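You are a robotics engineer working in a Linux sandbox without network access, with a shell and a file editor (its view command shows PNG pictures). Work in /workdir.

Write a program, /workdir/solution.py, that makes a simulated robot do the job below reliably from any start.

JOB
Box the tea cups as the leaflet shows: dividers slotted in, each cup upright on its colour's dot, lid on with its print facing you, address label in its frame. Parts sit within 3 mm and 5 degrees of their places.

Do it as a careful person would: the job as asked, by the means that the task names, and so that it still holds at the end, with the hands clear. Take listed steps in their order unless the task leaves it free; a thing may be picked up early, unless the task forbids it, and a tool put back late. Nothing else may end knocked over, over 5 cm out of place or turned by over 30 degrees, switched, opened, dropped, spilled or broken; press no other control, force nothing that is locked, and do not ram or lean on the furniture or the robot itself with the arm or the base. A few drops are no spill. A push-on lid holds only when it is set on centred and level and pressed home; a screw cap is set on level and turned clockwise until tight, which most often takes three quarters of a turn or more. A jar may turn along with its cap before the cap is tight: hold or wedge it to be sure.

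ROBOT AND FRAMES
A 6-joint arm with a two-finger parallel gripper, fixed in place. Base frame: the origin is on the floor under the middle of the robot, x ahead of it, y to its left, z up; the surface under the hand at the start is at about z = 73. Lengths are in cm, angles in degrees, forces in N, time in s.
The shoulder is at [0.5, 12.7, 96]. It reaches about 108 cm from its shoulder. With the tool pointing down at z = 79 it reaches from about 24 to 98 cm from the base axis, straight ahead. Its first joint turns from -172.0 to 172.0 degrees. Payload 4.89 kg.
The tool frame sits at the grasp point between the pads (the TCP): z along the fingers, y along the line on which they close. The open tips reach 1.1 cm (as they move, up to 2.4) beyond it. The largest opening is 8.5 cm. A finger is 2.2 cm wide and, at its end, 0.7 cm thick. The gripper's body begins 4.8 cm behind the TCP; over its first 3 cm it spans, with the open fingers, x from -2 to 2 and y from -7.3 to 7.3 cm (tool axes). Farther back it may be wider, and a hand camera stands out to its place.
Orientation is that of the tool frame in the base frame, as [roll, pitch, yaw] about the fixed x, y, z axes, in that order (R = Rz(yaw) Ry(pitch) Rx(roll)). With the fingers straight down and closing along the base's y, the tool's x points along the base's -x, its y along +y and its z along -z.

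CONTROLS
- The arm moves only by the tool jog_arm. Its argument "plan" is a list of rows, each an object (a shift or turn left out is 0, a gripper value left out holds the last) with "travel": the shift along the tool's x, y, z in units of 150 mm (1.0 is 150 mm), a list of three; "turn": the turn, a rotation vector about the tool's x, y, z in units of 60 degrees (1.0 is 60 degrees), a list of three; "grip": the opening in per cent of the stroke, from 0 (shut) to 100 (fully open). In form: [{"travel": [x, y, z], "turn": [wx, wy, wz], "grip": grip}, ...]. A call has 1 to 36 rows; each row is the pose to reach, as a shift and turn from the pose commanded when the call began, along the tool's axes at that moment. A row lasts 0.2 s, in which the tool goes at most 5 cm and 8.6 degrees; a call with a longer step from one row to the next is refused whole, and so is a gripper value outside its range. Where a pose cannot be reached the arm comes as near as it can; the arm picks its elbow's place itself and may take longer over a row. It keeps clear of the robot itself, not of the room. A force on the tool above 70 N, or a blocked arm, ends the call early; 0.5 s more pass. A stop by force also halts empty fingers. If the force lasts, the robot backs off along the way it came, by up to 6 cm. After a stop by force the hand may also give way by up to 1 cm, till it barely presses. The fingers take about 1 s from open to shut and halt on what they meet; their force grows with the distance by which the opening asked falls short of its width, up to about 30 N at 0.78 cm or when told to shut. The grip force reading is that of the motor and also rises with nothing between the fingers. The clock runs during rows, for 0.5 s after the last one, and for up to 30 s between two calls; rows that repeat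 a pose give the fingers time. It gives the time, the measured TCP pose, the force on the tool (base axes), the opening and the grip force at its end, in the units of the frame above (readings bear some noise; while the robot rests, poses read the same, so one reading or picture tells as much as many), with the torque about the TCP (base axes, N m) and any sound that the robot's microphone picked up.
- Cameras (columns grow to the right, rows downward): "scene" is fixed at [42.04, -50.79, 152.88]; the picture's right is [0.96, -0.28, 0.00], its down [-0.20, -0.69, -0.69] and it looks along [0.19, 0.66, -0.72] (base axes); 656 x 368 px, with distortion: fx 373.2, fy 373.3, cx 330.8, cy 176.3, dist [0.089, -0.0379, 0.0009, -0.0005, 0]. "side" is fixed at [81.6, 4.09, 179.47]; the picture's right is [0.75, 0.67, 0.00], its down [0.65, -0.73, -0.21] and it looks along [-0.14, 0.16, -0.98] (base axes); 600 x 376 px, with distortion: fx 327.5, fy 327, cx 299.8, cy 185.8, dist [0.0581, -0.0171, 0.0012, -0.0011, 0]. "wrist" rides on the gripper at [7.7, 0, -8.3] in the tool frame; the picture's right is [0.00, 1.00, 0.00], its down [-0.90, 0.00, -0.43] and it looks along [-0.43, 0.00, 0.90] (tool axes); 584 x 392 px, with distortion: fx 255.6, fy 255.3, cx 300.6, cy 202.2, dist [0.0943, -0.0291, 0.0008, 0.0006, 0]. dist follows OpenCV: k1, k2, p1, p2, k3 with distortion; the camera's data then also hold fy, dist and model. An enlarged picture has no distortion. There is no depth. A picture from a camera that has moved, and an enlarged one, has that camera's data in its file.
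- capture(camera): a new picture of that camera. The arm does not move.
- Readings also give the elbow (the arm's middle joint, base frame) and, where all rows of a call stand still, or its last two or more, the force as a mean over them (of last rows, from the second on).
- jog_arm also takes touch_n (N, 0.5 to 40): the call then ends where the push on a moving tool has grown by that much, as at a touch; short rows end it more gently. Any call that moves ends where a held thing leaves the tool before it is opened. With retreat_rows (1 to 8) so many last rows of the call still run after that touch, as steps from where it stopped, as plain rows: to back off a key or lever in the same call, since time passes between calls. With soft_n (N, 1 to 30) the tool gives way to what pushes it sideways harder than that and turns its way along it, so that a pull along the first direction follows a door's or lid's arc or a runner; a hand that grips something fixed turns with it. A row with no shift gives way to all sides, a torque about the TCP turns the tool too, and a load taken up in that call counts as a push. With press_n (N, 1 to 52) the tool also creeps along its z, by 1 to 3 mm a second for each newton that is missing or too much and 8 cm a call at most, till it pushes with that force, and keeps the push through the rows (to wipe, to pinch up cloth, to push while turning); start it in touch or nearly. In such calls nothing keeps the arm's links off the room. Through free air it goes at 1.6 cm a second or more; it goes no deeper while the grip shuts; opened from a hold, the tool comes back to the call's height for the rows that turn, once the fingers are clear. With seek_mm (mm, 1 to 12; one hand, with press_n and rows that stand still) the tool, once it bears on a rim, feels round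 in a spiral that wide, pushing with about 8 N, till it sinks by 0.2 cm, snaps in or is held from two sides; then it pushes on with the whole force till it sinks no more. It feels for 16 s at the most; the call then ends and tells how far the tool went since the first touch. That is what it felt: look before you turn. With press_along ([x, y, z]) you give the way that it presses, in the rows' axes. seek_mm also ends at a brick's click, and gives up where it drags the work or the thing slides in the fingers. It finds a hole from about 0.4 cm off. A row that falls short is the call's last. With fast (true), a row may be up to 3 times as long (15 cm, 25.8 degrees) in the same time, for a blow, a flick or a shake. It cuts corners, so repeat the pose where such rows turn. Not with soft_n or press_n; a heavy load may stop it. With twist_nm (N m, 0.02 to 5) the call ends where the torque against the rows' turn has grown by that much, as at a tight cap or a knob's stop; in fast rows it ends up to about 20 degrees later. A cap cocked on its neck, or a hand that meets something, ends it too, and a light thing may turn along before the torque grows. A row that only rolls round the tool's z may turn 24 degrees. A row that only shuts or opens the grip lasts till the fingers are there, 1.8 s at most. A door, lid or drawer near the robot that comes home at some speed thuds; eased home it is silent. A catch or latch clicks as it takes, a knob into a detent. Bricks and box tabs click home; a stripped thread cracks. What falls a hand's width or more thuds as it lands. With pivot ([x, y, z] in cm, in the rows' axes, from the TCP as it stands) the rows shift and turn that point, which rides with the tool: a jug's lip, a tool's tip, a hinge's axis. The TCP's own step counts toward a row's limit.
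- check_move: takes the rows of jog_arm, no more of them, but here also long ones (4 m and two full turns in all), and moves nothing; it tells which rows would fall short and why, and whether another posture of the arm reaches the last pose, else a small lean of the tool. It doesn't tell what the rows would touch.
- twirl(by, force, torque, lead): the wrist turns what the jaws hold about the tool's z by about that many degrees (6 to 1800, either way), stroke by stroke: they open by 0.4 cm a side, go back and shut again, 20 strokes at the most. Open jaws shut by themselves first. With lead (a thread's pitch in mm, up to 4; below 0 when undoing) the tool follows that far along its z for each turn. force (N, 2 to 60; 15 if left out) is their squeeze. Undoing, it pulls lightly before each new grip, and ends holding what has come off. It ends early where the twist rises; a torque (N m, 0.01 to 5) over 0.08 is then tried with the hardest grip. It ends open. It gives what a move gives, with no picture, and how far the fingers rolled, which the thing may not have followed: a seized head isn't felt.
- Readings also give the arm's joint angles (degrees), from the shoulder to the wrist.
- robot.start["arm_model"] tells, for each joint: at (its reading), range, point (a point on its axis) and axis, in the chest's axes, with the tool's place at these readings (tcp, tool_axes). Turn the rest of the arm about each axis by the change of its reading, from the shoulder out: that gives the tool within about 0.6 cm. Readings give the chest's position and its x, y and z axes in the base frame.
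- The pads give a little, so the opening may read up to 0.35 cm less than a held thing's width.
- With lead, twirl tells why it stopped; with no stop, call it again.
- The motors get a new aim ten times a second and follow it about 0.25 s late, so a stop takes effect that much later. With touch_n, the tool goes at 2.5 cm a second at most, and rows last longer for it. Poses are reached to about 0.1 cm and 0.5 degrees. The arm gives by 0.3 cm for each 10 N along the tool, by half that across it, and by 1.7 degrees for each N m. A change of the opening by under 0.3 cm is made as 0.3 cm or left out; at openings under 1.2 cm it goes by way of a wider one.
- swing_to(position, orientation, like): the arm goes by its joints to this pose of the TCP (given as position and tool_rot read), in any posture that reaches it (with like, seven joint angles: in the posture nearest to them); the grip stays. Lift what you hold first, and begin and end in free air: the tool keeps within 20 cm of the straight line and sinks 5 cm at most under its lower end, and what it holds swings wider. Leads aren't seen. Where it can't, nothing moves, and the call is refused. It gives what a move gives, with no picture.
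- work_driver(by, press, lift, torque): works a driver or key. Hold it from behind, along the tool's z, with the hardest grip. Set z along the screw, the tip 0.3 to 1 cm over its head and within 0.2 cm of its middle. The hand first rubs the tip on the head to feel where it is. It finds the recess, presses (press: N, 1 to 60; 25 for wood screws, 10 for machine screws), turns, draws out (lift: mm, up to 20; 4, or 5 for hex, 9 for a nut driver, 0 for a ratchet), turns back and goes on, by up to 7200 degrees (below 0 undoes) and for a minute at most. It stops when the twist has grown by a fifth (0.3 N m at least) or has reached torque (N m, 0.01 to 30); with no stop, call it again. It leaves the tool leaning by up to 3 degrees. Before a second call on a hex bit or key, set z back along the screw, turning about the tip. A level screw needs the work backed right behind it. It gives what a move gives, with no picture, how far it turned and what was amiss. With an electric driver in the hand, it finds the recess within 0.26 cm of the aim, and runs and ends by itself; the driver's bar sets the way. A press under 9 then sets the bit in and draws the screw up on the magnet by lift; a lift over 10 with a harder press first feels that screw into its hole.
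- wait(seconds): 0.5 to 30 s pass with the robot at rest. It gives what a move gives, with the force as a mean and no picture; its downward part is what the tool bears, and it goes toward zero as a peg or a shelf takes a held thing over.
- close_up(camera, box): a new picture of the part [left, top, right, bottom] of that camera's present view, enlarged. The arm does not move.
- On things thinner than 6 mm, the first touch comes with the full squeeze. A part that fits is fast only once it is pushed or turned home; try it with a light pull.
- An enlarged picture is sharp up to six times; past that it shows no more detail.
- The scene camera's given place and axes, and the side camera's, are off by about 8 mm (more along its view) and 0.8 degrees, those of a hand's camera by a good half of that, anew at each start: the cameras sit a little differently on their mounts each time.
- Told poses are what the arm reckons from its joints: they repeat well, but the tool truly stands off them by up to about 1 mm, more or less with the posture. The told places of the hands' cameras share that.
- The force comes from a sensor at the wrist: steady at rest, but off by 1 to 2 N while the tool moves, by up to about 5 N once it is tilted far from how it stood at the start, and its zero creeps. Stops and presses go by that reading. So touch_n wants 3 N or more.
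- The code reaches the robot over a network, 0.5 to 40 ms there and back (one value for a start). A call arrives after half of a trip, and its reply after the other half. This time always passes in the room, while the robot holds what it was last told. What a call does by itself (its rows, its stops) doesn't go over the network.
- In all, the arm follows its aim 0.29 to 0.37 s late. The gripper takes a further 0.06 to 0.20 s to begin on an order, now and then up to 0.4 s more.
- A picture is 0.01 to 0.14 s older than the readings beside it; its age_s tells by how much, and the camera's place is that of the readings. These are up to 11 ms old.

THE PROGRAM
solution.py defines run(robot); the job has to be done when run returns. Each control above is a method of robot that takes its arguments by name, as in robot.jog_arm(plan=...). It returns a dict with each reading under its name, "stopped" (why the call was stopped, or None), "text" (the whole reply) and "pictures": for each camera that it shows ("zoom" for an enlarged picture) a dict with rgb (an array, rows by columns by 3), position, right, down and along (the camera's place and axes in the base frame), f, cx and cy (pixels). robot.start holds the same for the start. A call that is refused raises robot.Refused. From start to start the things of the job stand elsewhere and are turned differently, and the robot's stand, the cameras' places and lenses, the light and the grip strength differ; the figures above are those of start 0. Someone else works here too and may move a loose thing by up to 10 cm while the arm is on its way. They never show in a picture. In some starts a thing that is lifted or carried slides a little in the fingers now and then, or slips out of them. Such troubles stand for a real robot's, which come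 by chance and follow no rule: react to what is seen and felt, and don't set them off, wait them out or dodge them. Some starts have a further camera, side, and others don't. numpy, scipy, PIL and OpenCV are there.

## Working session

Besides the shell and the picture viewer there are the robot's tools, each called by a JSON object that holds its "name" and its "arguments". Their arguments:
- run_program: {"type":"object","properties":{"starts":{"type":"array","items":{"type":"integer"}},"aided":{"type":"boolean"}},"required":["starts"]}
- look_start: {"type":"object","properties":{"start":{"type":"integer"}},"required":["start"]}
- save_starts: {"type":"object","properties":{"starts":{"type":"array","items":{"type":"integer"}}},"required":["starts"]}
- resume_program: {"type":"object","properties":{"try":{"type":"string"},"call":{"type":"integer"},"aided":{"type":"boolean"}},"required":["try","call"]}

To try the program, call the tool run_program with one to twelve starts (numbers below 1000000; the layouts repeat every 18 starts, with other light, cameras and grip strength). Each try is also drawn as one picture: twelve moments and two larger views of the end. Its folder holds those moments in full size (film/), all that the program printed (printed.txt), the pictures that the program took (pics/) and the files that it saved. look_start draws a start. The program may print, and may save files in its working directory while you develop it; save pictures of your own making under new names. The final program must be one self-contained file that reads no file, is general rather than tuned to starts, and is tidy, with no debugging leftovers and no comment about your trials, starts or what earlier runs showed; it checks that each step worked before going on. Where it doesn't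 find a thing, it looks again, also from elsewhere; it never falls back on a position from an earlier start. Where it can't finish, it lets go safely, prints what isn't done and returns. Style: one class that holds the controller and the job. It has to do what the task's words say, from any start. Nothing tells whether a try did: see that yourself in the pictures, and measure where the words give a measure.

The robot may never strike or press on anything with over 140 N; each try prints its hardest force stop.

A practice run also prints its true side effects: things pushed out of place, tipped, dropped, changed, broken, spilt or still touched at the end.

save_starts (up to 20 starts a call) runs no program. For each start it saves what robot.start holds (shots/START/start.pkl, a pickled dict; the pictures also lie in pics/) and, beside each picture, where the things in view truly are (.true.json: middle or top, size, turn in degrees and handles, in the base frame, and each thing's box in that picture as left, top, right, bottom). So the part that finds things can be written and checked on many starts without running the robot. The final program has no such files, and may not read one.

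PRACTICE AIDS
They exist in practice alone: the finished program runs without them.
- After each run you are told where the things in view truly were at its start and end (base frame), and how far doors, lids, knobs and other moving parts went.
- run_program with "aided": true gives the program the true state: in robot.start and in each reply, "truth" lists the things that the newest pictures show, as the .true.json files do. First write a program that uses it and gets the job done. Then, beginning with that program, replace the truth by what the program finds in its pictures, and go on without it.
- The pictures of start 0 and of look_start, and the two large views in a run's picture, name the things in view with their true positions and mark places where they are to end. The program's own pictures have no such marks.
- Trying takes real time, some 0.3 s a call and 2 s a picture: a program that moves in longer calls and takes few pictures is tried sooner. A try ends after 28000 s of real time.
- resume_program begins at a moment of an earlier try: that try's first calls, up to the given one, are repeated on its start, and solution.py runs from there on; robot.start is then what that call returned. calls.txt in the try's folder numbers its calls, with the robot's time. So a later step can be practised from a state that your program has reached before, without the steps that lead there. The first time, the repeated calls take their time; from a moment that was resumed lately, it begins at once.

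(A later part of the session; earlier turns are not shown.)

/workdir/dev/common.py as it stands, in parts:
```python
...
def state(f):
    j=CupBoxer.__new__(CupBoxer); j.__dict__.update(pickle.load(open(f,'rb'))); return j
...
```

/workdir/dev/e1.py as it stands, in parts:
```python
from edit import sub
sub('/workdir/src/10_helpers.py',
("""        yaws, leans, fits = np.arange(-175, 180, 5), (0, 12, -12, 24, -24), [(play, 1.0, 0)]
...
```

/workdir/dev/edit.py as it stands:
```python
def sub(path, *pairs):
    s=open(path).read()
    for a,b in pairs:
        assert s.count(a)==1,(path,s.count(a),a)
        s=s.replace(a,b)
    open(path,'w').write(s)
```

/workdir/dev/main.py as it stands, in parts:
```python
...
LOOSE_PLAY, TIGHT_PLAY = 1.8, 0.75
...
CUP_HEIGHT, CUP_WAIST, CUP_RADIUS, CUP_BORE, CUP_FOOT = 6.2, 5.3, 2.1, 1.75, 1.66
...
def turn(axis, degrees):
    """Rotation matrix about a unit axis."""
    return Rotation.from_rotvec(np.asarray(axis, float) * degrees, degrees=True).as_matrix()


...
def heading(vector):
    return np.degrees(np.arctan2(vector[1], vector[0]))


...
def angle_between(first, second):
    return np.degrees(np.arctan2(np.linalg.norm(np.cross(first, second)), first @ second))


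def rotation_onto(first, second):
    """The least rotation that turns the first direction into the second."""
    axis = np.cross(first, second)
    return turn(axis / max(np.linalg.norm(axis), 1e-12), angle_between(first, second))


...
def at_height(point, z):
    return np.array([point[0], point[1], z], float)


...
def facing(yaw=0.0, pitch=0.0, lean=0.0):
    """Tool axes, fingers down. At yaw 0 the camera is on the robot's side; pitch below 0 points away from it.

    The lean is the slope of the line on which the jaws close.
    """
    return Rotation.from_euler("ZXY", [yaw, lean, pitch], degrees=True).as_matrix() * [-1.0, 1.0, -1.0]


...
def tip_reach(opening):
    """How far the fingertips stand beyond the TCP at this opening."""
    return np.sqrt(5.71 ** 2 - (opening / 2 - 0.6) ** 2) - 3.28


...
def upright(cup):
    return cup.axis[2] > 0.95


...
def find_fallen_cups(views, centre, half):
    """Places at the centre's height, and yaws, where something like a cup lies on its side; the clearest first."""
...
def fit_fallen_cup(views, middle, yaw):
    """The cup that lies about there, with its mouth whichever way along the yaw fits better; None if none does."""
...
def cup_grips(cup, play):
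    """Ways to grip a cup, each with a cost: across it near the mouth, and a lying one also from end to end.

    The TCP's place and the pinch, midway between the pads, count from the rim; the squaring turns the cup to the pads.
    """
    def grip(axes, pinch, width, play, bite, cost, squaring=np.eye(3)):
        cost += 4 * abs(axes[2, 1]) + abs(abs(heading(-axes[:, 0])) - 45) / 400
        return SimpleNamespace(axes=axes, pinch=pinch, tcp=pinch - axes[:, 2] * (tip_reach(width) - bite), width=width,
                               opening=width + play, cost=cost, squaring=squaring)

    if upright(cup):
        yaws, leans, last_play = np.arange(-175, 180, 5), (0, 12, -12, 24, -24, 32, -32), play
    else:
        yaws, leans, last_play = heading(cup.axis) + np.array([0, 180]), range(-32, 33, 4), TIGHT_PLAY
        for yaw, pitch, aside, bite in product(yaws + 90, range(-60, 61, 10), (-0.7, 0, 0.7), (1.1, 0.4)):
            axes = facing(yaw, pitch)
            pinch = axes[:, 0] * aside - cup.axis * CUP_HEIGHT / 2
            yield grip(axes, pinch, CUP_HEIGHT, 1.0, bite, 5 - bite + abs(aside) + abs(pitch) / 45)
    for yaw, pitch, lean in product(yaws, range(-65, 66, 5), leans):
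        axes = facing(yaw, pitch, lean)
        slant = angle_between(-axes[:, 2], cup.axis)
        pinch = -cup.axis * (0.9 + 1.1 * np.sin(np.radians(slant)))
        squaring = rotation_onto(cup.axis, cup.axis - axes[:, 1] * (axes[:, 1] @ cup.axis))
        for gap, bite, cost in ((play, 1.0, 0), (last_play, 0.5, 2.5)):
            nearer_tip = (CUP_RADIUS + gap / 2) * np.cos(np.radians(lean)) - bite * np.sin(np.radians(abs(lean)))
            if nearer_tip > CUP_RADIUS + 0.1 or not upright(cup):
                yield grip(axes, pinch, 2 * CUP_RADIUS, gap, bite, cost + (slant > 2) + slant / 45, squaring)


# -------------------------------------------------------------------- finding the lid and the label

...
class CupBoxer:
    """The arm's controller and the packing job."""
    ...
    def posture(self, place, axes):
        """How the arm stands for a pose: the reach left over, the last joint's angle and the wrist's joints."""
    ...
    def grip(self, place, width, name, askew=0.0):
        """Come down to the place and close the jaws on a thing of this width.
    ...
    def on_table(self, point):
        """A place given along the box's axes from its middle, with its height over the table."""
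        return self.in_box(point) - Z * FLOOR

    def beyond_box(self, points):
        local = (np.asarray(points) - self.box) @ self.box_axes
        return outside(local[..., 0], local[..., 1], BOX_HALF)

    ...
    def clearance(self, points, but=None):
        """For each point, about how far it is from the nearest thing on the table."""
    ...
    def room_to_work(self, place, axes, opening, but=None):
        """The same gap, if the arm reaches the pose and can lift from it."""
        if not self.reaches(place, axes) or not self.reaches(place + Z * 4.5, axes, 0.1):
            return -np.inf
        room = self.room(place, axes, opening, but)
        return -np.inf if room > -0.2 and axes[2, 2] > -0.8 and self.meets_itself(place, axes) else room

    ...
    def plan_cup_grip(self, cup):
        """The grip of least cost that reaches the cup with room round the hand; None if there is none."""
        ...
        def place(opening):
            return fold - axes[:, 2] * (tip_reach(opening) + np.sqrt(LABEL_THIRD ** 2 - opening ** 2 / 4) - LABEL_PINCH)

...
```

```bash
cd /workdir && cp dev/main.py dev/main_old.py && cat > dev/e3.py <<'E'
from edit import sub
import re
p='/workdir/src/10_helpers.py'
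s=open(p).read()
a=s.index("    if upright(cup):\n        yaws, leans, last_play"); b=s.index("# -------------------------------------------------------------------- finding the lid")
new='''    skews = (0, 12, -12, 24, -24, 32, -32)
    if upright(cup):
        yaws, leans = np.arange(-175, 180, 5), skews
    else:
        lengthwise = heading(cup.axis) + np.array([0, 180])
        yaws, leans = np.add.outer(lengthwise, skews).ravel(), range(-32, 33, 4)
        for yaw, pitch, aside, bite in product(lengthwise + 90, range(-60, 61, 10), (-0.7, 0, 0.7), (1.1, 0.4)):
            axes = facing(yaw, pitch)
            pinch = axes[:, 0] * aside - cup.axis * CUP_HEIGHT / 2
            yield grip(axes, pinch, CUP_HEIGHT, 1.0, bite, 5 - bite + abs(aside) + abs(pitch) / 45)
    for yaw, pitch, lean in product(yaws, range(-65, 66, 5), leans):
        axes = facing(yaw, pitch, lean)
        slant, skew = angle_between(-axes[:, 2], cup.axis), axes[:, 1] @ cup.axis
        pinch = -cup.axis * (0.9 + 1.1 * np.sin(np.radians(slant)))
        squaring = rotation_onto(cup.axis, cup.axis - axes[:, 1] * skew)
        for gap, bite, cost in ((play, 1.0, 0), (TIGHT_PLAY, 0.5, 2.5)):
            yield grip(axes, pinch, 2 * CUP_RADIUS, max(gap, TIGHT_PLAY + 3.5 * abs(skew)), bite,
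                       cost + (slant > 2) + slant / 45 + 5 * abs(skew) * (1 - cup.axis[2]), squaring)


'''
open(p,'w').write(s[:a]+new+s[b:])
E
cd dev && python3 e3.py && cd .. && dev/build.sh && cat > dev/mc4.py <<'E'
import sys,glob,pickle,re,time,numpy as np,collections
sys.path.insert(0,'/workdir/dev')
import main as M, main_old as O
from types import SimpleNamespace as NS
Z=M.Z
rng=np.random.default_rng(int(sys.argv[1]))
def load(f,M=M):
    c=M.CupBoxer.__new__(M.CupBoxer); vars(c).update(pickle.load(open(f,'rb')))
    def meets(p,a):
        w,b,m,fo=c.posture(p,a).joints; s=(b-fo)/np.linalg.norm(b-fo)
        return a[:,2]@s<-0.83 or c.posture(p,a).spare>50
    c.meets_itself=meets; return c
def body(mid,ax):
    u=np.cross(ax,Z); a=np.linspace(0,2*np.pi,16,endpoint=False)
    return np.concatenate([mid+ax*t+r*(np.outer(np.cos(a),u)+np.outer(np.sin(a),Z)) for t,r in((3.1,2.1),(2,2.1),(1,2.1),(0,2.1),(-1,2.1),(-2.2,2.1),(-3.1,1.66))])
def desc(c,cup,g):
    if g is None: return 'none'
    return 'w%.1f o%.1f room %.2f tilt %.0f lean %.0f skew %.0f'%(g.width,g.opening,c.room_to_work(cup.place+g.tcp,g.axes,g.opening,cup),M.angle_between(g.axes[:,2],-Z),np.degrees(np.arcsin(g.axes[2,1])),np.degrees(np.arcsin(np.clip(g.axes[:,1]@cup.axis,-1,1))))
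if sys.argv[1]=='0':
    c=load('/workdir/runs/096_start248/state416.pkl'); cup=NS(place=np.array([100.17,46.15,75.05]),axis=np.array([.805,-.593,0]),colour='g'); c.cups.append(cup)
    t=time.time(); print(desc(c,cup,c.plan_cup_grip(cup)),time.time()-t)
    c=load('/workdir/runs/091_start229/state278.pkl'); cup=max(c.cups,key=lambda k:k.place[0])
    t=time.time(); print(desc(c,cup,c.plan_cup_grip(cup)),time.time()-t)
runs=sorted(glob.glob('/workdir/runs/07[234]_*')+glob.glob('/workdir/runs/09[156]_*')); res=collections.Counter()
for n in range(int(sys.argv[2])):
    d=runs[rng.integers(len(runs))]
    sts=sorted(glob.glob(d+'/state*.pkl'),key=lambda f:int(re.findall(r'state(\d+)',f)[0]))[5:15]
    f=sts[rng.integers(len(sts))]; c=load(f); o=load(f,O)
    loose=[k for k in c.cups if c.beyond_box(k.place)>0]
    if not loose: continue
    k=loose[rng.integers(len(loose))]; c.cups=[o_ for o_ in c.cups if o_ is not k]
    for _ in range(200):
        t=rng.random()**2; mid=M.at_height(k.place*(1-t)+c.box*t+rng.normal(0,6,3),c.table+2.1); ax=M.turn(Z,rng.uniform(0,360))@M.X
        if c.clearance(body(mid,ax)).min()>0: break
    else: continue
    way=np.cross(ax,Z)*rng.choice([-1,1])
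    for _ in range(int(rng.uniform(0,15)/0.1)):
        if c.clearance(body(mid+way*0.1,ax)).min()<-0.1: break
        mid=mid+way*0.1
    cup=NS(place=mid+ax*3.1,axis=ax,colour='x'); c.cups.append(cup); o.cups=c.cups
    g=o.plan_cup_grip(cup)
    if g is not None and o.room_to_work(cup.place+g.tcp,g.axes,g.opening,cup)>0.15 and g.width<5: res['easy']+=1; continue
    h=c.plan_cup_grip(cup); res[(g is not None,h is not None)]+=1
    print(mid.round(0),(mid-c.box).round(0)[:2],round(M.heading(ax)),'|',desc(o,cup,g),'|',desc(c,cup,h),flush=True)
print(res)
E
(timeout 560 python3 dev/mc4.py 0 200 > v/mc4a.txt &) ; timeout 560 python3 dev/mc4.py 2 200 > v/mc4b.txt; sleep 10; cat v/mc4a.txt v/mc4b.txt
```

```text
none 3.0525617599487305
w4.2 o6.8 room 0.35 tilt 35 lean 32 skew 32 7.861577272415161
[85. 59. 75.] [-3. 37.] -77 | w6.2 o7.2 room 0.95 tilt 20 lean 0 skew -90 | w6.2 o7.2 room 0.95 tilt 20 lean 0 skew -90
[111.  57.  75.] [29. 40.] 155 | none | none
[91. 48. 75.] [ 4. 26.] -149 | none | w4.2 o6.7 room 0.50 tilt 20 lean -20 skew 30
[74. 41. 75.] [ 2. 19.] -20 | w6.2 o7.2 room 1.28 tilt 0 lean 0 skew -90 | w6.2 o7.2 room 1.28 tilt 0 lean 0 skew -90
[74. 21. 75.] [-9.  4.] -81 | w6.2 o7.2 room 0.78 tilt 0 lean 0 skew -90 | w6.2 o7.2 room 0.78 tilt 0 lean 0 skew -90
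[88. 36. 75.] [ 6. 24.] 60 | w6.2 o7.2 room 1.08 tilt 0 lean 0 skew 90 | w6.2 o7.2 room 1.08 tilt 0 lean 0 skew 90
[89. 40. 75.] [ 1. 18.] -172 | w6.2 o7.2 room 1.28 tilt 0 lean 0 skew -90 | w6.2 o7.2 room 1.28 tilt 0 lean 0 skew -90
[69.  3. 75.] [-18.  -4.] -143 | w6.2 o7.2 room 0.63 tilt 20 lean 0 skew -90 | w6.2 o7.2 room 0.63 tilt 20 lean 0 skew -90
[93. 68. 75.] [10. 55.] -31 | none | none
[71. 44. 75.] [-6. 32.] 179 | w6.2 o7.2 room 0.15 tilt 0 lean -0 skew 90 | w4.2 o6.8 room 0.55 tilt 15 lean 0 skew 32
[81. 53. 75.] [ 8. 31.] -1 | none | none
[72. 51. 75.] [-10.  34.] -96 | w6.2 o7.2 room 1.28 tilt 0 lean 0 skew -90 | w6.2 o7.2 room 1.28 tilt 0 lean 0 skew -90
[69. 17. 75.] [-14.  -0.] 69 | w6.2 o7.2 room 1.28 tilt 0 lean 0 skew 90 | w6.2 o7.2 room 1.28 tilt 0 lean 0 skew 90
[100.  37.  75.] [17. 20.] 97 | w6.2 o7.2 room 0.42 tilt 30 lean -0 skew 90 | w4.2 o6.4 room 0.51 tilt 31 lean 8 skew -24
[101.  56.  75.] [19. 39.] -148 | none | none
[67. 33. 75.] [-6. 16.] -143 | w6.2 o7.2 room 1.22 tilt 0 lean 0 skew -90 | w6.2 o7.2 room 1.22 tilt 0 lean 0 skew -90
[106.  44.  75.] [23. 27.] -140 | none | none
[73. 41. 75.] [-4. 24.] -2 | w6.2 o7.2 room 0.62 tilt 10 lean -0 skew -90 | w6.2 o7.2 room 0.62 tilt 10 lean -0 skew -90
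[ 74. -11.  75.] [ 1. 17.] -3 | w6.2 o7.2 room 0.94 tilt 10 lean -0 skew -90 | w6.2 o7.2 room 0.94 tilt 10 lean -0 skew -90
[84. 48. 75.] [ 2. 21.] 132 | w6.2 o7.2 room 0.96 tilt 10 lean 0 skew 90 | w6.2 o7.2 room 0.96 tilt 10 lean 0 skew 90
[91. 37. 75.] [ 8. 25.] -128 | w6.2 o7.2 room 0.54 tilt 10 lean 0 skew -90 | w6.2 o7.2 room 0.54 tilt 10 lean 0 skew -90
[75. 32. 75.] [-8. 15.] -124 | none | w4.2 o6.8 room 0.56 tilt 55 lean 0 skew -32
[92. 46. 75.] [ 4. 38.] -143 | none | none
[96. 53. 75.] [13. 36.] -172 | none | none
[ 83. -13.  75.] [10. 15.] 96 | w6.2 o7.2 room 1.05 tilt 0 lean -0 skew 90 | w6.2 o7.2 room 1.05 tilt 0 lean -0 skew 90
[78. 43. 75.] [ 6. 26.] 5 | w6.2 o7.2 room 0.60 tilt 10 lean 0 skew 90 | w6.2 o7.2 room 0.60 tilt 10 lean 0 skew 90
[91. 66. 75.] [14. 39.] -66 | none | none
[82. 26. 75.] [-5. 19.] -110 | w6.2 o7.2 room 0.51 tilt 30 lean 0 skew -90 | w6.2 o7.2 room 0.51 tilt 30 lean 0 skew -90
[75. 33. 75.] [ 2. 16.] -169 | w6.2 o7.2 room 0.66 tilt 0 lean 0 skew -90 | w6.2 o7.2 room 0.66 tilt 0 lean 0 skew -90
[73. 36. 75.] [-10.  19.] -25 | w6.2 o7.2 room 0.52 tilt 0 lean 0 skew -90 | w6.2 o7.2 room 0.52 tilt 0 lean 0 skew -90
[72. 39. 75.] [-11.  17.] -42 | w6.2 o7.2 room 0.50 tilt 40 lean 0 skew -90 | w6.2 o7.2 room 0.50 tilt 40 lean 0 skew -90
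[90. 44. 75.] [ 3. 37.] 32 | none | none
[88. 32. 75.] [ 6. 15.] 179 | w6.2 o7.2 room 0.98 tilt 10 lean 0 skew 90 | w6.2 o7.2 room 0.98 tilt 10 lean 0 skew 90
[78. 50. 75.] [11. 23.] -147 | w6.2 o7.2 room 1.14 tilt 0 lean 0 skew -90 | w6.2 o7.2 room 1.14 tilt 0 lean 0 skew -90
[78. 60. 75.] [-4. 33.] -67 | w6.2 o7.2 room 1.10 tilt 10 lean -0 skew -90 | w6.2 o7.2 room 1.10 tilt 10 lean -0 skew -90
[66.  9. 75.] [-17.  -8.] -10 | w6.2 o7.2 room 0.66 tilt 20 lean 0 skew -90 | w6.2 o7.2 room 0.66 tilt 20 lean 0 skew -90
[90. 52. 75.] [23. 25.] 54 | none | none
[62. 50. 75.] [-10.  38.] -39 | w6.2 o7.2 room 0.78 tilt 10 lean 0 skew -90 | w4.2 o6.0 room 0.60 tilt 15 lean 0 skew -12
[ 58. -18.  75.] [-14.  10.] -85 | w6.2 o7.2 room 0.97 tilt 0 lean 0 skew -90 | w6.2 o7.2 room 0.97 tilt 0 lean 0 skew -90
[69. 15. 75.] [-13.   3.] 64 | w6.2 o7.2 room 0.44 tilt 10 lean 0 skew 90 | w6.2 o7.2 room 0.44 tilt 10 lean 0 skew 90
[98. 39. 75.] [15. 22.] 106 | w6.2 o7.2 room 0.54 tilt 20 lean 0 skew 90 | w6.2 o7.2 room 0.54 tilt 20 lean 0 skew 90
[78. 30. 75.] [-5. 18.] -117 | w6.2 o7.2 room 0.50 tilt 20 lean 0 skew -90 | w4.2 o6.4 room 1.14 tilt 15 lean 0 skew 24
[114.  37.  75.] [36. 25.] 63 | none | none
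[44. 17. 75.] [-24. -10.] 30 | w6.2 o7.2 room 0.95 tilt 20 lean 0 skew 90 | w6.2 o7.2 room 0.95 tilt 20 lean 0 skew 90
[63. 30. 75.] [-14.  13.] -78 | w6.2 o7.2 room 1.28 tilt 0 lean 0 skew -90 | w6.2 o7.2 room 1.28 tilt 0 lean 0 skew -90
[60. 59. 75.] [-12.  37.] -126 | none | w4.2 o6.8 room 0.39 tilt 19 lean 12 skew -31
[64. 37. 75.] [-19.  15.] 177 | w6.2 o7.2 room 0.94 tilt 10 lean 0 skew 90 | w6.2 o7.2 room 0.94 tilt 10 lean 0 skew 90
[68. 46. 75.] [-20.  24.] -114 | w6.2 o7.2 room 0.54 tilt 10 lean 0 skew -90 | w4.2 o6.0 room 0.76 tilt 15 lean 0 skew -12
[98. 53. 75.] [31. 41.] -34 | none | none
[79. 35. 75.] [-8. 13.] 60 | w6.2 o7.2 room 1.17 tilt 0 lean 0 skew 90 | w6.2 o7.2 room 1.17 tilt 0 lean 0 skew 90
[89. 46. 75.] [ 7. 24.] 110 | w6.2 o7.2 room 0.41 tilt 10 lean 0 skew 90 | w6.2 o7.2 room 0.41 tilt 10 lean 0 skew 90
[102.  52.  75.] [20. 30.] 83 | none | none
[75. 36. 75.] [-8. 14.] -114 | w6.2 o7.2 room 1.28 tilt 0 lean 0 skew -90 | w6.2 o7.2 room 1.28 tilt 0 lean 0 skew -90
[80. 49. 75.] [-2. 22.] 4 | w6.2 o7.2 room 0.11 tilt 40 lean 0 skew 90 | w6.2 o7.2 room 0.11 tilt 40 lean 0 skew 90
[83. 43. 75.] [ 5. 16.] 18 | w6.2 o7.2 room 0.61 tilt 20 lean 0 skew 90 | w4.2 o6.4 room 0.88 tilt 5 lean -0 skew -24
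[89. 39. 75.] [12. 22.] -34 | none | w4.2 o6.4 room 0.57 tilt 10 lean 0 skew 24
[77. 44. 75.] [-1. 32.] -33 | w6.2 o7.2 room 0.82 tilt 10 lean 0 skew -90 | w4.2 o6.0 room 0.57 tilt 35 lean -0 skew 12
[78. 44. 75.] [ 1. 17.] -27 | w6.2 o7.2 room 0.73 tilt 10 lean 0 skew -90 | w6.2 o7.2 room 0.73 tilt 10 lean 0 skew -90
[90. 54. 75.] [ 7. 27.] -28 | none | none
[73. 50. 75.] [-5. 23.] 10 | w6.2 o7.2 room 0.87 tilt 10 lean 0 skew 90 | w6.2 o7.2 room 0.87 tilt 10 lean 0 skew 90
[74. 34. 75.] [-9. 17.] 90 | w6.2 o7.2 room 0.65 tilt 10 lean 0 skew 90 | w6.2 o7.2 room 0.65 tilt 10 lean 0 skew 90
[91. 23. 75.] [ 4. 16.] -164 | w6.2 o7.2 room 0.64 tilt 30 lean -0 skew 90 | w6.2 o7.2 room 0.64 tilt 30 lean -0 skew 90
[90. 50. 75.] [ 3. 28.] -26 | w6.2 o7.2 room 0.95 tilt 20 lean -0 skew -90 | w6.2 o7.2 room 0.95 tilt 20 lean -0 skew -90
[77. 33. 75.] [-5. 16.] 35 | w6.2 o7.2 room 0.64 tilt 10 lean 0 skew 90 | w6.2 o7.2 room 0.64 tilt 10 lean 0 skew 90
[88. 38. 75.] [ 0. 16.] 16 | w6.2 o7.2 room 0.68 tilt 20 lean 0 skew 90 | w6.2 o7.2 room 0.68 tilt 20 lean 0 skew 90
[82. 38. 75.] [-1. 26.] -25 | w6.2 o7.2 room 1.04 tilt 10 lean 0 skew -90 | w6.2 o7.2 room 1.04 tilt 10 lean 0 skew -90
[81. 38. 75.] [-6. 16.] -3 | w6.2 o7.2 room 0.93 tilt 0 lean 0 skew -90 | w6.2 o7.2 room 0.93 tilt 0 lean 0 skew -90
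[65. 21. 75.] [-23.  14.] 68 | w6.2 o7.2 room 0.62 tilt 20 lean 0 skew 90 | w6.2 o7.2 room 0.62 tilt 20 lean 0 skew 90
[64. 31. 75.] [-4. 19.] 115 | w6.2 o7.2 room 0.20 tilt 10 lean -0 skew 90 | w4.2 o6.4 room 0.58 tilt 15 lean 0 skew 24
[75. 10. 75.] [-13.   3.] 122 | w6.2 o7.2 room 0.47 tilt 0 lean -0 skew 90 | w6.2 o7.2 room 0.47 tilt 0 lean -0 skew 90
[71. 35. 75.] [ 4. 23.] 7 | w6.2 o7.2 room 0.42 tilt 20 lean 0 skew 90 | w6.2 o7.2 room 0.42 tilt 20 lean 0 skew 90
[72. 50. 75.] [-5. 23.] -26 | w6.2 o7.2 room 0.84 tilt 10 lean 0 skew -90 | w6.2 o7.2 room 0.84 tilt 10 lean 0 skew -90
[88. 48. 75.] [11. 36.] 75 | w6.2 o7.2 room 0.95 tilt 20 lean 0 skew 90 | w6.2 o7.2 room 0.95 tilt 20 lean 0 skew 90
[86. 32. 75.] [13. 20.] 102 | none | w4.2 o6.8 room 0.38 tilt 11 lean -4 skew 32
[77. 53. 75.] [ 5. 31.] -38 | w4.2 o5.0 room 0.10 tilt 25 lean 4 skew -0 | w4.2 o6.4 room 0.90 tilt 10 lean 0 skew -24
[91. 30. 75.] [ 9. 13.] -100 | w6.2 o7.2 room 0.77 tilt 0 lean 0 skew -90 | w6.2 o7.2 room 0.77 tilt 0 lean 0 skew -90
[60. 44. 75.] [-7. 17.] -134 | w6.2 o7.2 room 1.28 tilt 0 lean 0 skew -90 | w6.2 o7.2 room 1.28 tilt 0 lean 0 skew -90
[74.  4. 75.] [ 1. 32.] -137 | w6.2 o7.2 room 1.28 tilt 0 lean 0 skew -90 | w6.2 o7.2 room 1.28 tilt 0 lean 0 skew -90
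[93. 39. 75.] [11. 22.] -127 | w6.2 o7.2 room 0.95 tilt 20 lean 0 skew -90 | w6.2 o7.2 room 0.95 tilt 20 lean 0 skew -90
[74. 12. 75.] [-8. -5.] -87 | w6.2 o7.2 room 0.45 tilt 10 lean 0 skew -90 | w6.2 o7.2 room 0.45 tilt 10 lean 0 skew -90
[101.  40.  75.] [18. 23.] -7 | none | none
[80. 52. 75.] [-7. 30.] 115 | w6.2 o7.2 room 0.78 tilt 0 lean -0 skew 90 | w6.2 o7.2 room 0.78 tilt 0 lean -0 skew 90
[73. 34. 75.] [ 5. 22.] 34 | w6.2 o7.2 room 0.67 tilt 10 lean 0 skew 90 | w6.2 o7.2 room 0.67 tilt 10 lean 0 skew 90
[85. 34. 75.] [ 3. 17.] 163 | w6.2 o7.2 room 0.78 tilt 0 lean -0 skew 90 | w6.2 o7.2 room 0.78 tilt 0 lean -0 skew 90
[77. 30. 75.] [10. 18.] 69 | w6.2 o7.2 room 0.76 tilt 0 lean 0 skew 90 | w4.2 o6.4 room 0.82 tilt 35 lean 0 skew -24
[82. 30. 75.] [10. 18.] 78 | w6.2 o7.2 room 1.11 tilt 0 lean 0 skew 90 | w6.2 o7.2 room 1.11 tilt 0 lean 0 skew 90
[60. 32. 75.] [-7. 20.] -47 | w6.2 o7.2 room 0.89 tilt 10 lean -0 skew -90 | w6.2 o7.2 room 0.89 tilt 10 lean -0 skew -90
[77. 33. 75.] [-0. 16.] 4 | w6.2 o7.2 room 0.52 tilt 0 lean 0 skew 90 | w6.2 o7.2 room 0.52 tilt 0 lean 0 skew 90
[92. 68. 75.] [ 9. 51.] 18 | none | none
[106.  48.  75.] [24. 31.] -34 | none | none
[84. 51. 75.] [-3. 29.] -103 | w6.2 o7.2 room 1.10 tilt 10 lean 0 skew -90 | w4.2 o6.0 room 0.63 tilt 25 lean 0 skew 12
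[64.  3. 75.] [-8. -9.] -92 | w6.2 o7.2 room 0.48 tilt 10 lean 0 skew -90 | w6.2 o7.2 room 0.48 tilt 10 lean 0 skew -90
[92. 35. 75.] [ 9. 18.] -54 | w6.2 o7.2 room 0.75 tilt 0 lean 0 skew -90 | w6.2 o7.2 room 0.75 tilt 0 lean 0 skew -90
[74. 20. 75.] [-14.  13.] -103 | w6.2 o7.2 room 0.67 tilt 20 lean 0 skew -90 | w6.2 o7.2 room 0.67 tilt 20 lean 0 skew -90
[71. 26. 75.] [-11.   9.] 7 | w6.2 o7.2 room 0.10 tilt 0 lean 0 skew 90 | w4.2 o6.8 room 0.21 tilt 16 lean -4 skew 32
[87. 42. 75.] [ 4. 15.] 180 | w6.2 o7.2 room 1.01 tilt 0 lean -0 skew 90 | w6.2 o7.2 room 1.01 tilt 0 lean -0 skew 90
[83. 50. 75.] [ 1. 23.] -67 | w6.2 o7.2 room 0.79 tilt 10 lean 0 skew -90 | w6.2 o7.2 room 0.79 tilt 10 lean 0 skew -90
[103.  49.  75.] [35. 37.] -57 | none | none
[72. 31. 75.] [ 5. 19.] 90 | w6.2 o7.2 room 0.27 tilt 10 lean 0 skew 90 | w6.2 o7.2 room 0.27 tilt 10 lean 0 skew 90
[100.  52.  75.] [33. 25.] -126 | none | none
[64. 39. 75.] [-8. 17.] 144 | w6.2 o7.2 room 0.63 tilt 30 lean 0 skew 90 | w6.2 o7.2 room 0.63 tilt 30 lean 0 skew 90
[99. 54. 75.] [32. 27.] -148 | none | none
[76. 48. 75.] [-1. 21.] -95 | w6.2 o7.2 room 0.74 tilt 10 lean 0 skew -90 | w6.2 o7.2 room 0.74 tilt 10 lean 0 skew -90
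[67. 31. 75.] [-6. 19.] -77 | w6.2 o7.2 room 0.33 tilt 50 lean 0 skew -90 | w6.2 o7.2 room 0.33 tilt 50 lean 0 skew -90
[94. 46. 75.] [11. 29.] 180 | none | w4.2 o6.4 room 0.50 tilt 15 lean 0 skew 24
[98. 52. 75.] [11. 30.] 109 | none | none
[98. 60. 75.] [16. 34.] -90 | none | none
[71. 60. 75.] [-16.  38.] -109 | w6.2 o7.2 room 1.28 tilt 0 lean 0 skew -90 | w6.2 o7.2 room 1.28 tilt 0 lean 0 skew -90
[89. 38. 75.] [ 2. 16.] 0 | w6.2 o7.2 room 0.74 tilt 10 lean 0 skew -90 | w6.2 o7.2 room 0.74 tilt 10 lean 0 skew -90
[100.  47.  75.] [17. 30.] -8 | none | w4.2 o6.8 room 0.47 tilt 41 lean 8 skew -32
[101.  51.  75.] [24. 34.] -71 | none | none
[59. 14. 75.] [-8.  2.] -94 | w6.2 o7.2 room 0.87 tilt 0 lean 0 skew -90 | w6.2 o7.2 room 0.87 tilt 0 lean 0 skew -90
[ 59. -20.  75.] [-14.   9.] 74 | w6.2 o7.2 room 0.58 tilt 10 lean 0 skew 90 | w6.2 o7.2 room 0.58 tilt 10 lean 0 skew 90
[67. 32. 75.] [-15.  14.] -44 | w6.2 o7.2 room 1.28 tilt 0 lean 0 skew -90 | w6.2 o7.2 room 1.28 tilt 0 lean 0 skew -90
[76. 33. 75.] [-1. 16.] -168 | w6.2 o7.2 room 0.35 tilt 10 lean 0 skew -90 | w6.2 o7.2 room 0.35 tilt 10 lean 0 skew -90
[83. 33. 75.] [ 5. 16.] 176 | w6.2 o7.2 room 0.67 tilt 0 lean -0 skew 90 | w6.2 o7.2 room 0.67 tilt 0 lean -0 skew 90
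[57. 60. 75.] [-11.  33.] 148 | w6.2 o7.2 room 1.05 tilt 0 lean -0 skew 90 | w6.2 o7.2 room 1.05 tilt 0 lean -0 skew 90
[97. 43. 75.] [10. 36.] -31 | w6.2 o7.2 room 0.84 tilt 30 lean 0 skew -90 | w6.2 o7.2 room 0.84 tilt 30 lean 0 skew -90
[96. 43. 75.] [24. 31.] 91 | w6.2 o7.2 room 0.84 tilt 30 lean 0 skew 90 | w6.2 o7.2 room 0.84 tilt 30 lean 0 skew 90
[88. -3. 75.] [15. 25.] 22 | w6.2 o7.2 room 0.72 tilt 10 lean 0 skew 90 | w6.2 o7.2 room 0.72 tilt 10 lean 0 skew 90
[68. 37. 75.] [-10.  10.] -53 | w6.2 o7.2 room 0.55 tilt 30 lean 0 skew -90 | w6.2 o7.2 room 0.55 tilt 30 lean 0 skew -90
```

```bash
cd /workdir && cat > dev/b248.py <<'E'
import sys; sys.argv=['x','1','0']
exec(open('/workdir/dev/mc4.py').read())
from itertools import product
c=load('/workdir/runs/096_start248/state416.pkl'); cup=NS(place=np.array([100.17,46.15,75.05]),axis=np.array([.805,-.593,0]),colour='g'); c.cups.append(cup)
for sk in (0,12,24,32,40,48,60,75,90):
  for depth in (1.7,3.1,4.2):
    rows=[]
    for pitch,lean in product(range(-65,66,5),range(-32,33,4)):
      for fl in (0,180):
        axes=M.facing(M.heading(cup.axis)+sk+fl,pitch,lean)
        o=min(8.3,4.95+3.5*np.sin(np.radians(sk)))
        p=cup.place-cup.axis*depth-axes[:,2]*(M.tip_reach(4.2)-0.5)
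        rows.append((c.room_to_work(p,axes,o,cup),pitch,lean))
    print(sk,depth,np.round(max(rows),2))
E
python3 dev/b248.py; grep -n -B12 -A3 "green cup slipped" runs/096_start248/log.txt | cut -c1-170 | head -30
```

```text
Counter()
0 1.7 [ -0.13  25.   -28.  ]
0 3.1 [  0.12  20.   -24.  ]
0 4.2 [  0.19  15.   -24.  ]
12 1.7 [ -0.29  40.   -20.  ]
12 3.1 [  0.31  35.   -16.  ]
12 4.2 [  0.47  40.   -12.  ]
24 1.7 [ -0.49 -45.     8.  ]
24 3.1 [ 0.25 40.   -8.  ]
24 4.2 [ 1.04 40.   -4.  ]
32 1.7 [-0.8 45.   0. ]
32 3.1 [-1.0e-02  4.5e+01  4.0e+00]
32 4.2 [ 0.84 40.    4.  ]
40 1.7 [ -0.95 -45.    -8.  ]
40 3.1 [ -0.05 -40.    -8.  ]
40 4.2 [ 0.65 40.    8.  ]
48 1.7 [ -1.18 -45.   -16.  ]
48 3.1 [ -0.22 -40.   -16.  ]
48 4.2 [  0.36 -40.   -16.  ]
60 1.7 [-1.22 40.   28.  ]
60 3.1 [-0.27 35.   24.  ]
60 4.2 [  0.18 -35.   -20.  ]
75 1.7 [-1.08 30.   32.  ]
75 3.1 [ -0.53 -30.   -28.  ]
75 4.2 [ 0.08 25.   24.  ]
90 1.7 [-0.83 25.   32.  ]
90 3.1 [-0.13 20.   28.  ]
90 4.2 [ 0.21 20.   24.  ]
694-> note_cups view [92.87, 51.76, 79.17] #333
695-< note_cups {place=[92.91, 51.84, 79.17] axis=[0.0, 0.0, 1.0] colour=green share=0.69}
696-    #334 t 735.7 2  [92.47, 51.55, 82.45] [-179.9, 25.0, -134.7] F [-2.4, -0.8, 0.4] M [0.06, -0.27, -0.08] o 6.0 0.0 
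697-> lower [92.54, 51.48, 78.92] #334
698-    #335 t 738.0 8 {'touch_n': 5} [92.46, 51.52, 78.88] [-180.0, 25.0, -134.7] F [-3.0, -0.2, 0.1] M [-0.01, -0.38, -0.12] o 6.0 0.0 
699-< lower -0.04
700-    #336 t 739.6 3  [92.47, 51.51, 78.91] [-179.9, 25.0, -134.7] F [-2.86, -0.13, 0.11] M [0.0, -0.39, -0.12] o 4.15 22.7 
701-< take_cup {place=[92.91, 51.84, 79.17] axis=[0.0, 0.0, 1.0] colour=green}
702-> set_cup_aside {place=[92.91, 51.84, 79.17] axis=[0.0, 0.0, 1.0] colour=green} #336
703-> put_cup {place=[92.91, 51.84, 79.17] axis=[0.0, 0.0, 1.0] colour=green} [82.66, 45.32, 79.17] R[0.0, 0.0, 0.0] #336
704-    #337 t 741.6 24  [92.5, 51.51, 85.57] [-179.9, 25.1, -134.7] F [-2.0, -0.8, -0.9] M [0.11, -0.27, -0.05] o 0.0 3.9 stopped in row 8: the held thing left the tool;
705-    #338 t 742.8 3  [92.5, 51.51, 85.55] [-179.9, 25.0, -134.7] F [-1.93, -0.74, -0.95] M [0.1, -0.3, -0.08] o 0.0 12.9 
706:!! put_cup a green cup slipped out of the fingers
707:!! set_cup_aside a green cup slipped out of the fingers
708:!! pack_cup a green cup slipped out of the fingers
709-> stand_clear #338
710-    #339 t 744.5 5  [92.52, 51.49, 88.91] [-179.9, 25.0, -134.7] F [-2.2, -0.5, -1.0] M [0.07, -0.29, -0.09] o 0.0 12.5 
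711-> cup_is_home 8 #339
```

```bash
cd /workdir && cat > dev/fp.py <<'E'
import sys,pickle,glob,re,numpy as np
sys.path.insert(0,'/workdir/dev')
import main as M
Z=M.Z
op=M.peaks
sc=[]
def pk(s,t,w):
    r=op(s,0.62,w); sc[:]=[float(s[i]) for i in r]; return r
M.peaks=pk
for d in sorted(glob.glob('/workdir/runs/09[156]_*'))[int(sys.argv[1])::2]:
    ns=sorted(int(re.findall(r'v(\d+)_',f)[0]) for f in glob.glob(d+'/v*_survey.pkl'))
    groups=[]
    for n in ns:
        if groups and n-groups[-1][-1]<=3: groups[-1].append(n)
        else: groups.append([n])
    for g in groups[1:3]:
        try: st=pickle.load(open(d+f'/state{g[-1]}.pkl','rb'))
        except FileNotFoundError: continue
        c=M.CupBoxer.__new__(M.CupBoxer); vars(c).update(st)
        V=[]
        for n in g:
            v=pickle.load(open(d+f'/v{n:03d}_survey.pkl','rb')); v.rgb=np.asarray(v.rgb,np.float32); V.append(v)
        out=[]
        for rise,half in ((0,np.array([40,56] if len(g)>9 else [31,46])),(M.WALL,M.BOX_HALF+4),(M.FLOOR+M.CUP_HEIGHT,M.BOX_HALF+4)):
            f=M.find_fallen_cups(V,c.on_table([-2,0,0])+Z*(rise+2.1),half)
            for (p,y),s in zip(f,list(sc)):
                if c.clearance(p-Z*.5)>1.2:
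                    k=M.fit_fallen_cup(V,p,y); out.append((round(s,2),(p-c.box).round(0).tolist(),k and k.colour))
        print(d[-12:],g[-1],len(g),len(c.cups),len(out),[o for o in out if o[2]],flush=True)
E
(timeout 500 python3 dev/fp.py 0 > v/fpa.txt &) ; timeout 500 python3 dev/fp.py 1 > v/fpb.txt; sleep 20; cat v/fpa.txt v/fpb.txt
```

```text
091_start218 261 8 9 7 [(0.62, [-6.0, 4.0, 8.0], 'yellow')]
091_start218 321 15 10 4 []
091_start220 110 8 10 25 []
091_start222 163 8 10 30 [(0.66, [-6.0, -4.0, 8.0], 'yellow'), (0.66, [-6.0, -7.0, 8.0], 'white')]
091_start226 199 8 10 13 []
091_start228 142 8 10 27 []
095_start230 149 8 10 30 []
095_start230 220 8 10 21 []
095_start236 171 8 10 13 []
095_start240 257 8 10 12 []
096_start244 62 8 10 12 [(0.79, [-29.0, 31.0, 1.0], 'white'), (0.76, [-29.0, 24.0, 1.0], 'white'), (0.75, [-29.0, 28.0, 1.0], 'white'), (0.69, [-29.0, -34.0, 1.0], 'white')]
096_start244 102 15 10 2 [(0.69, [-19.0, -47.0, 1.0], 'yellow')]
096_start248 176 8 10 29 []
096_start248 260 8 10 30 []
096_start250 265 8 10 8 []
096_start252 170 8 10 26 [(0.72, [-6.0, -4.0, 8.0], 'yellow'), (0.66, [-6.0, -7.0, 8.0], 'white'), (0.66, [-6.0, -10.0, 8.0], 'white'), (0.62, [-6.0, 0.0, 8.0], 'yellow')]
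091_start219 130 8 10 23 []
091_start219 199 8 10 23 []
091_start221 224 8 10 18 [(0.63, [-6.0, -4.0, 8.0], 'yellow'), (0.63, [-6.0, -7.0, 8.0], 'white')]
091_start225 127 8 10 26 [(0.65, [3.0, -0.0, 8.0], 'white'), (0.65, [-6.0, -4.0, 8.0], 'yellow'), (0.64, [-6.0, -2.0, 8.0], 'yellow'), (0.64, [-6.0, 7.0, 8.0], 'white'), (0.63, [-6.0, -7.0, 8.0], 'white')]
091_start225 310 8 10 16 [(0.64, [-6.0, -4.0, 8.0], 'yellow'), (0.63, [-6.0, -2.0, 8.0], 'yellow')]
091_start229 212 8 10 7 []
091_start229 312 15 10 1 []
095_start231 154 8 10 32 [(0.72, [-29.0, -33.0, 1.0], 'white')]
095_start233 186 8 10 27 [(0.65, [-29.0, -31.0, 1.0], 'white')]
095_start235 304 8 10 16 []
096_start245 202 8 10 13 []
096_start245 245 8 10 8 []
096_start247 167 8 10 26 [(0.75, [-29.0, -31.0, 1.0], 'white')]
096_start247 287 8 10 29 []
096_start249 207 8 10 23 []
096_start253 302 8 9 11 []
```

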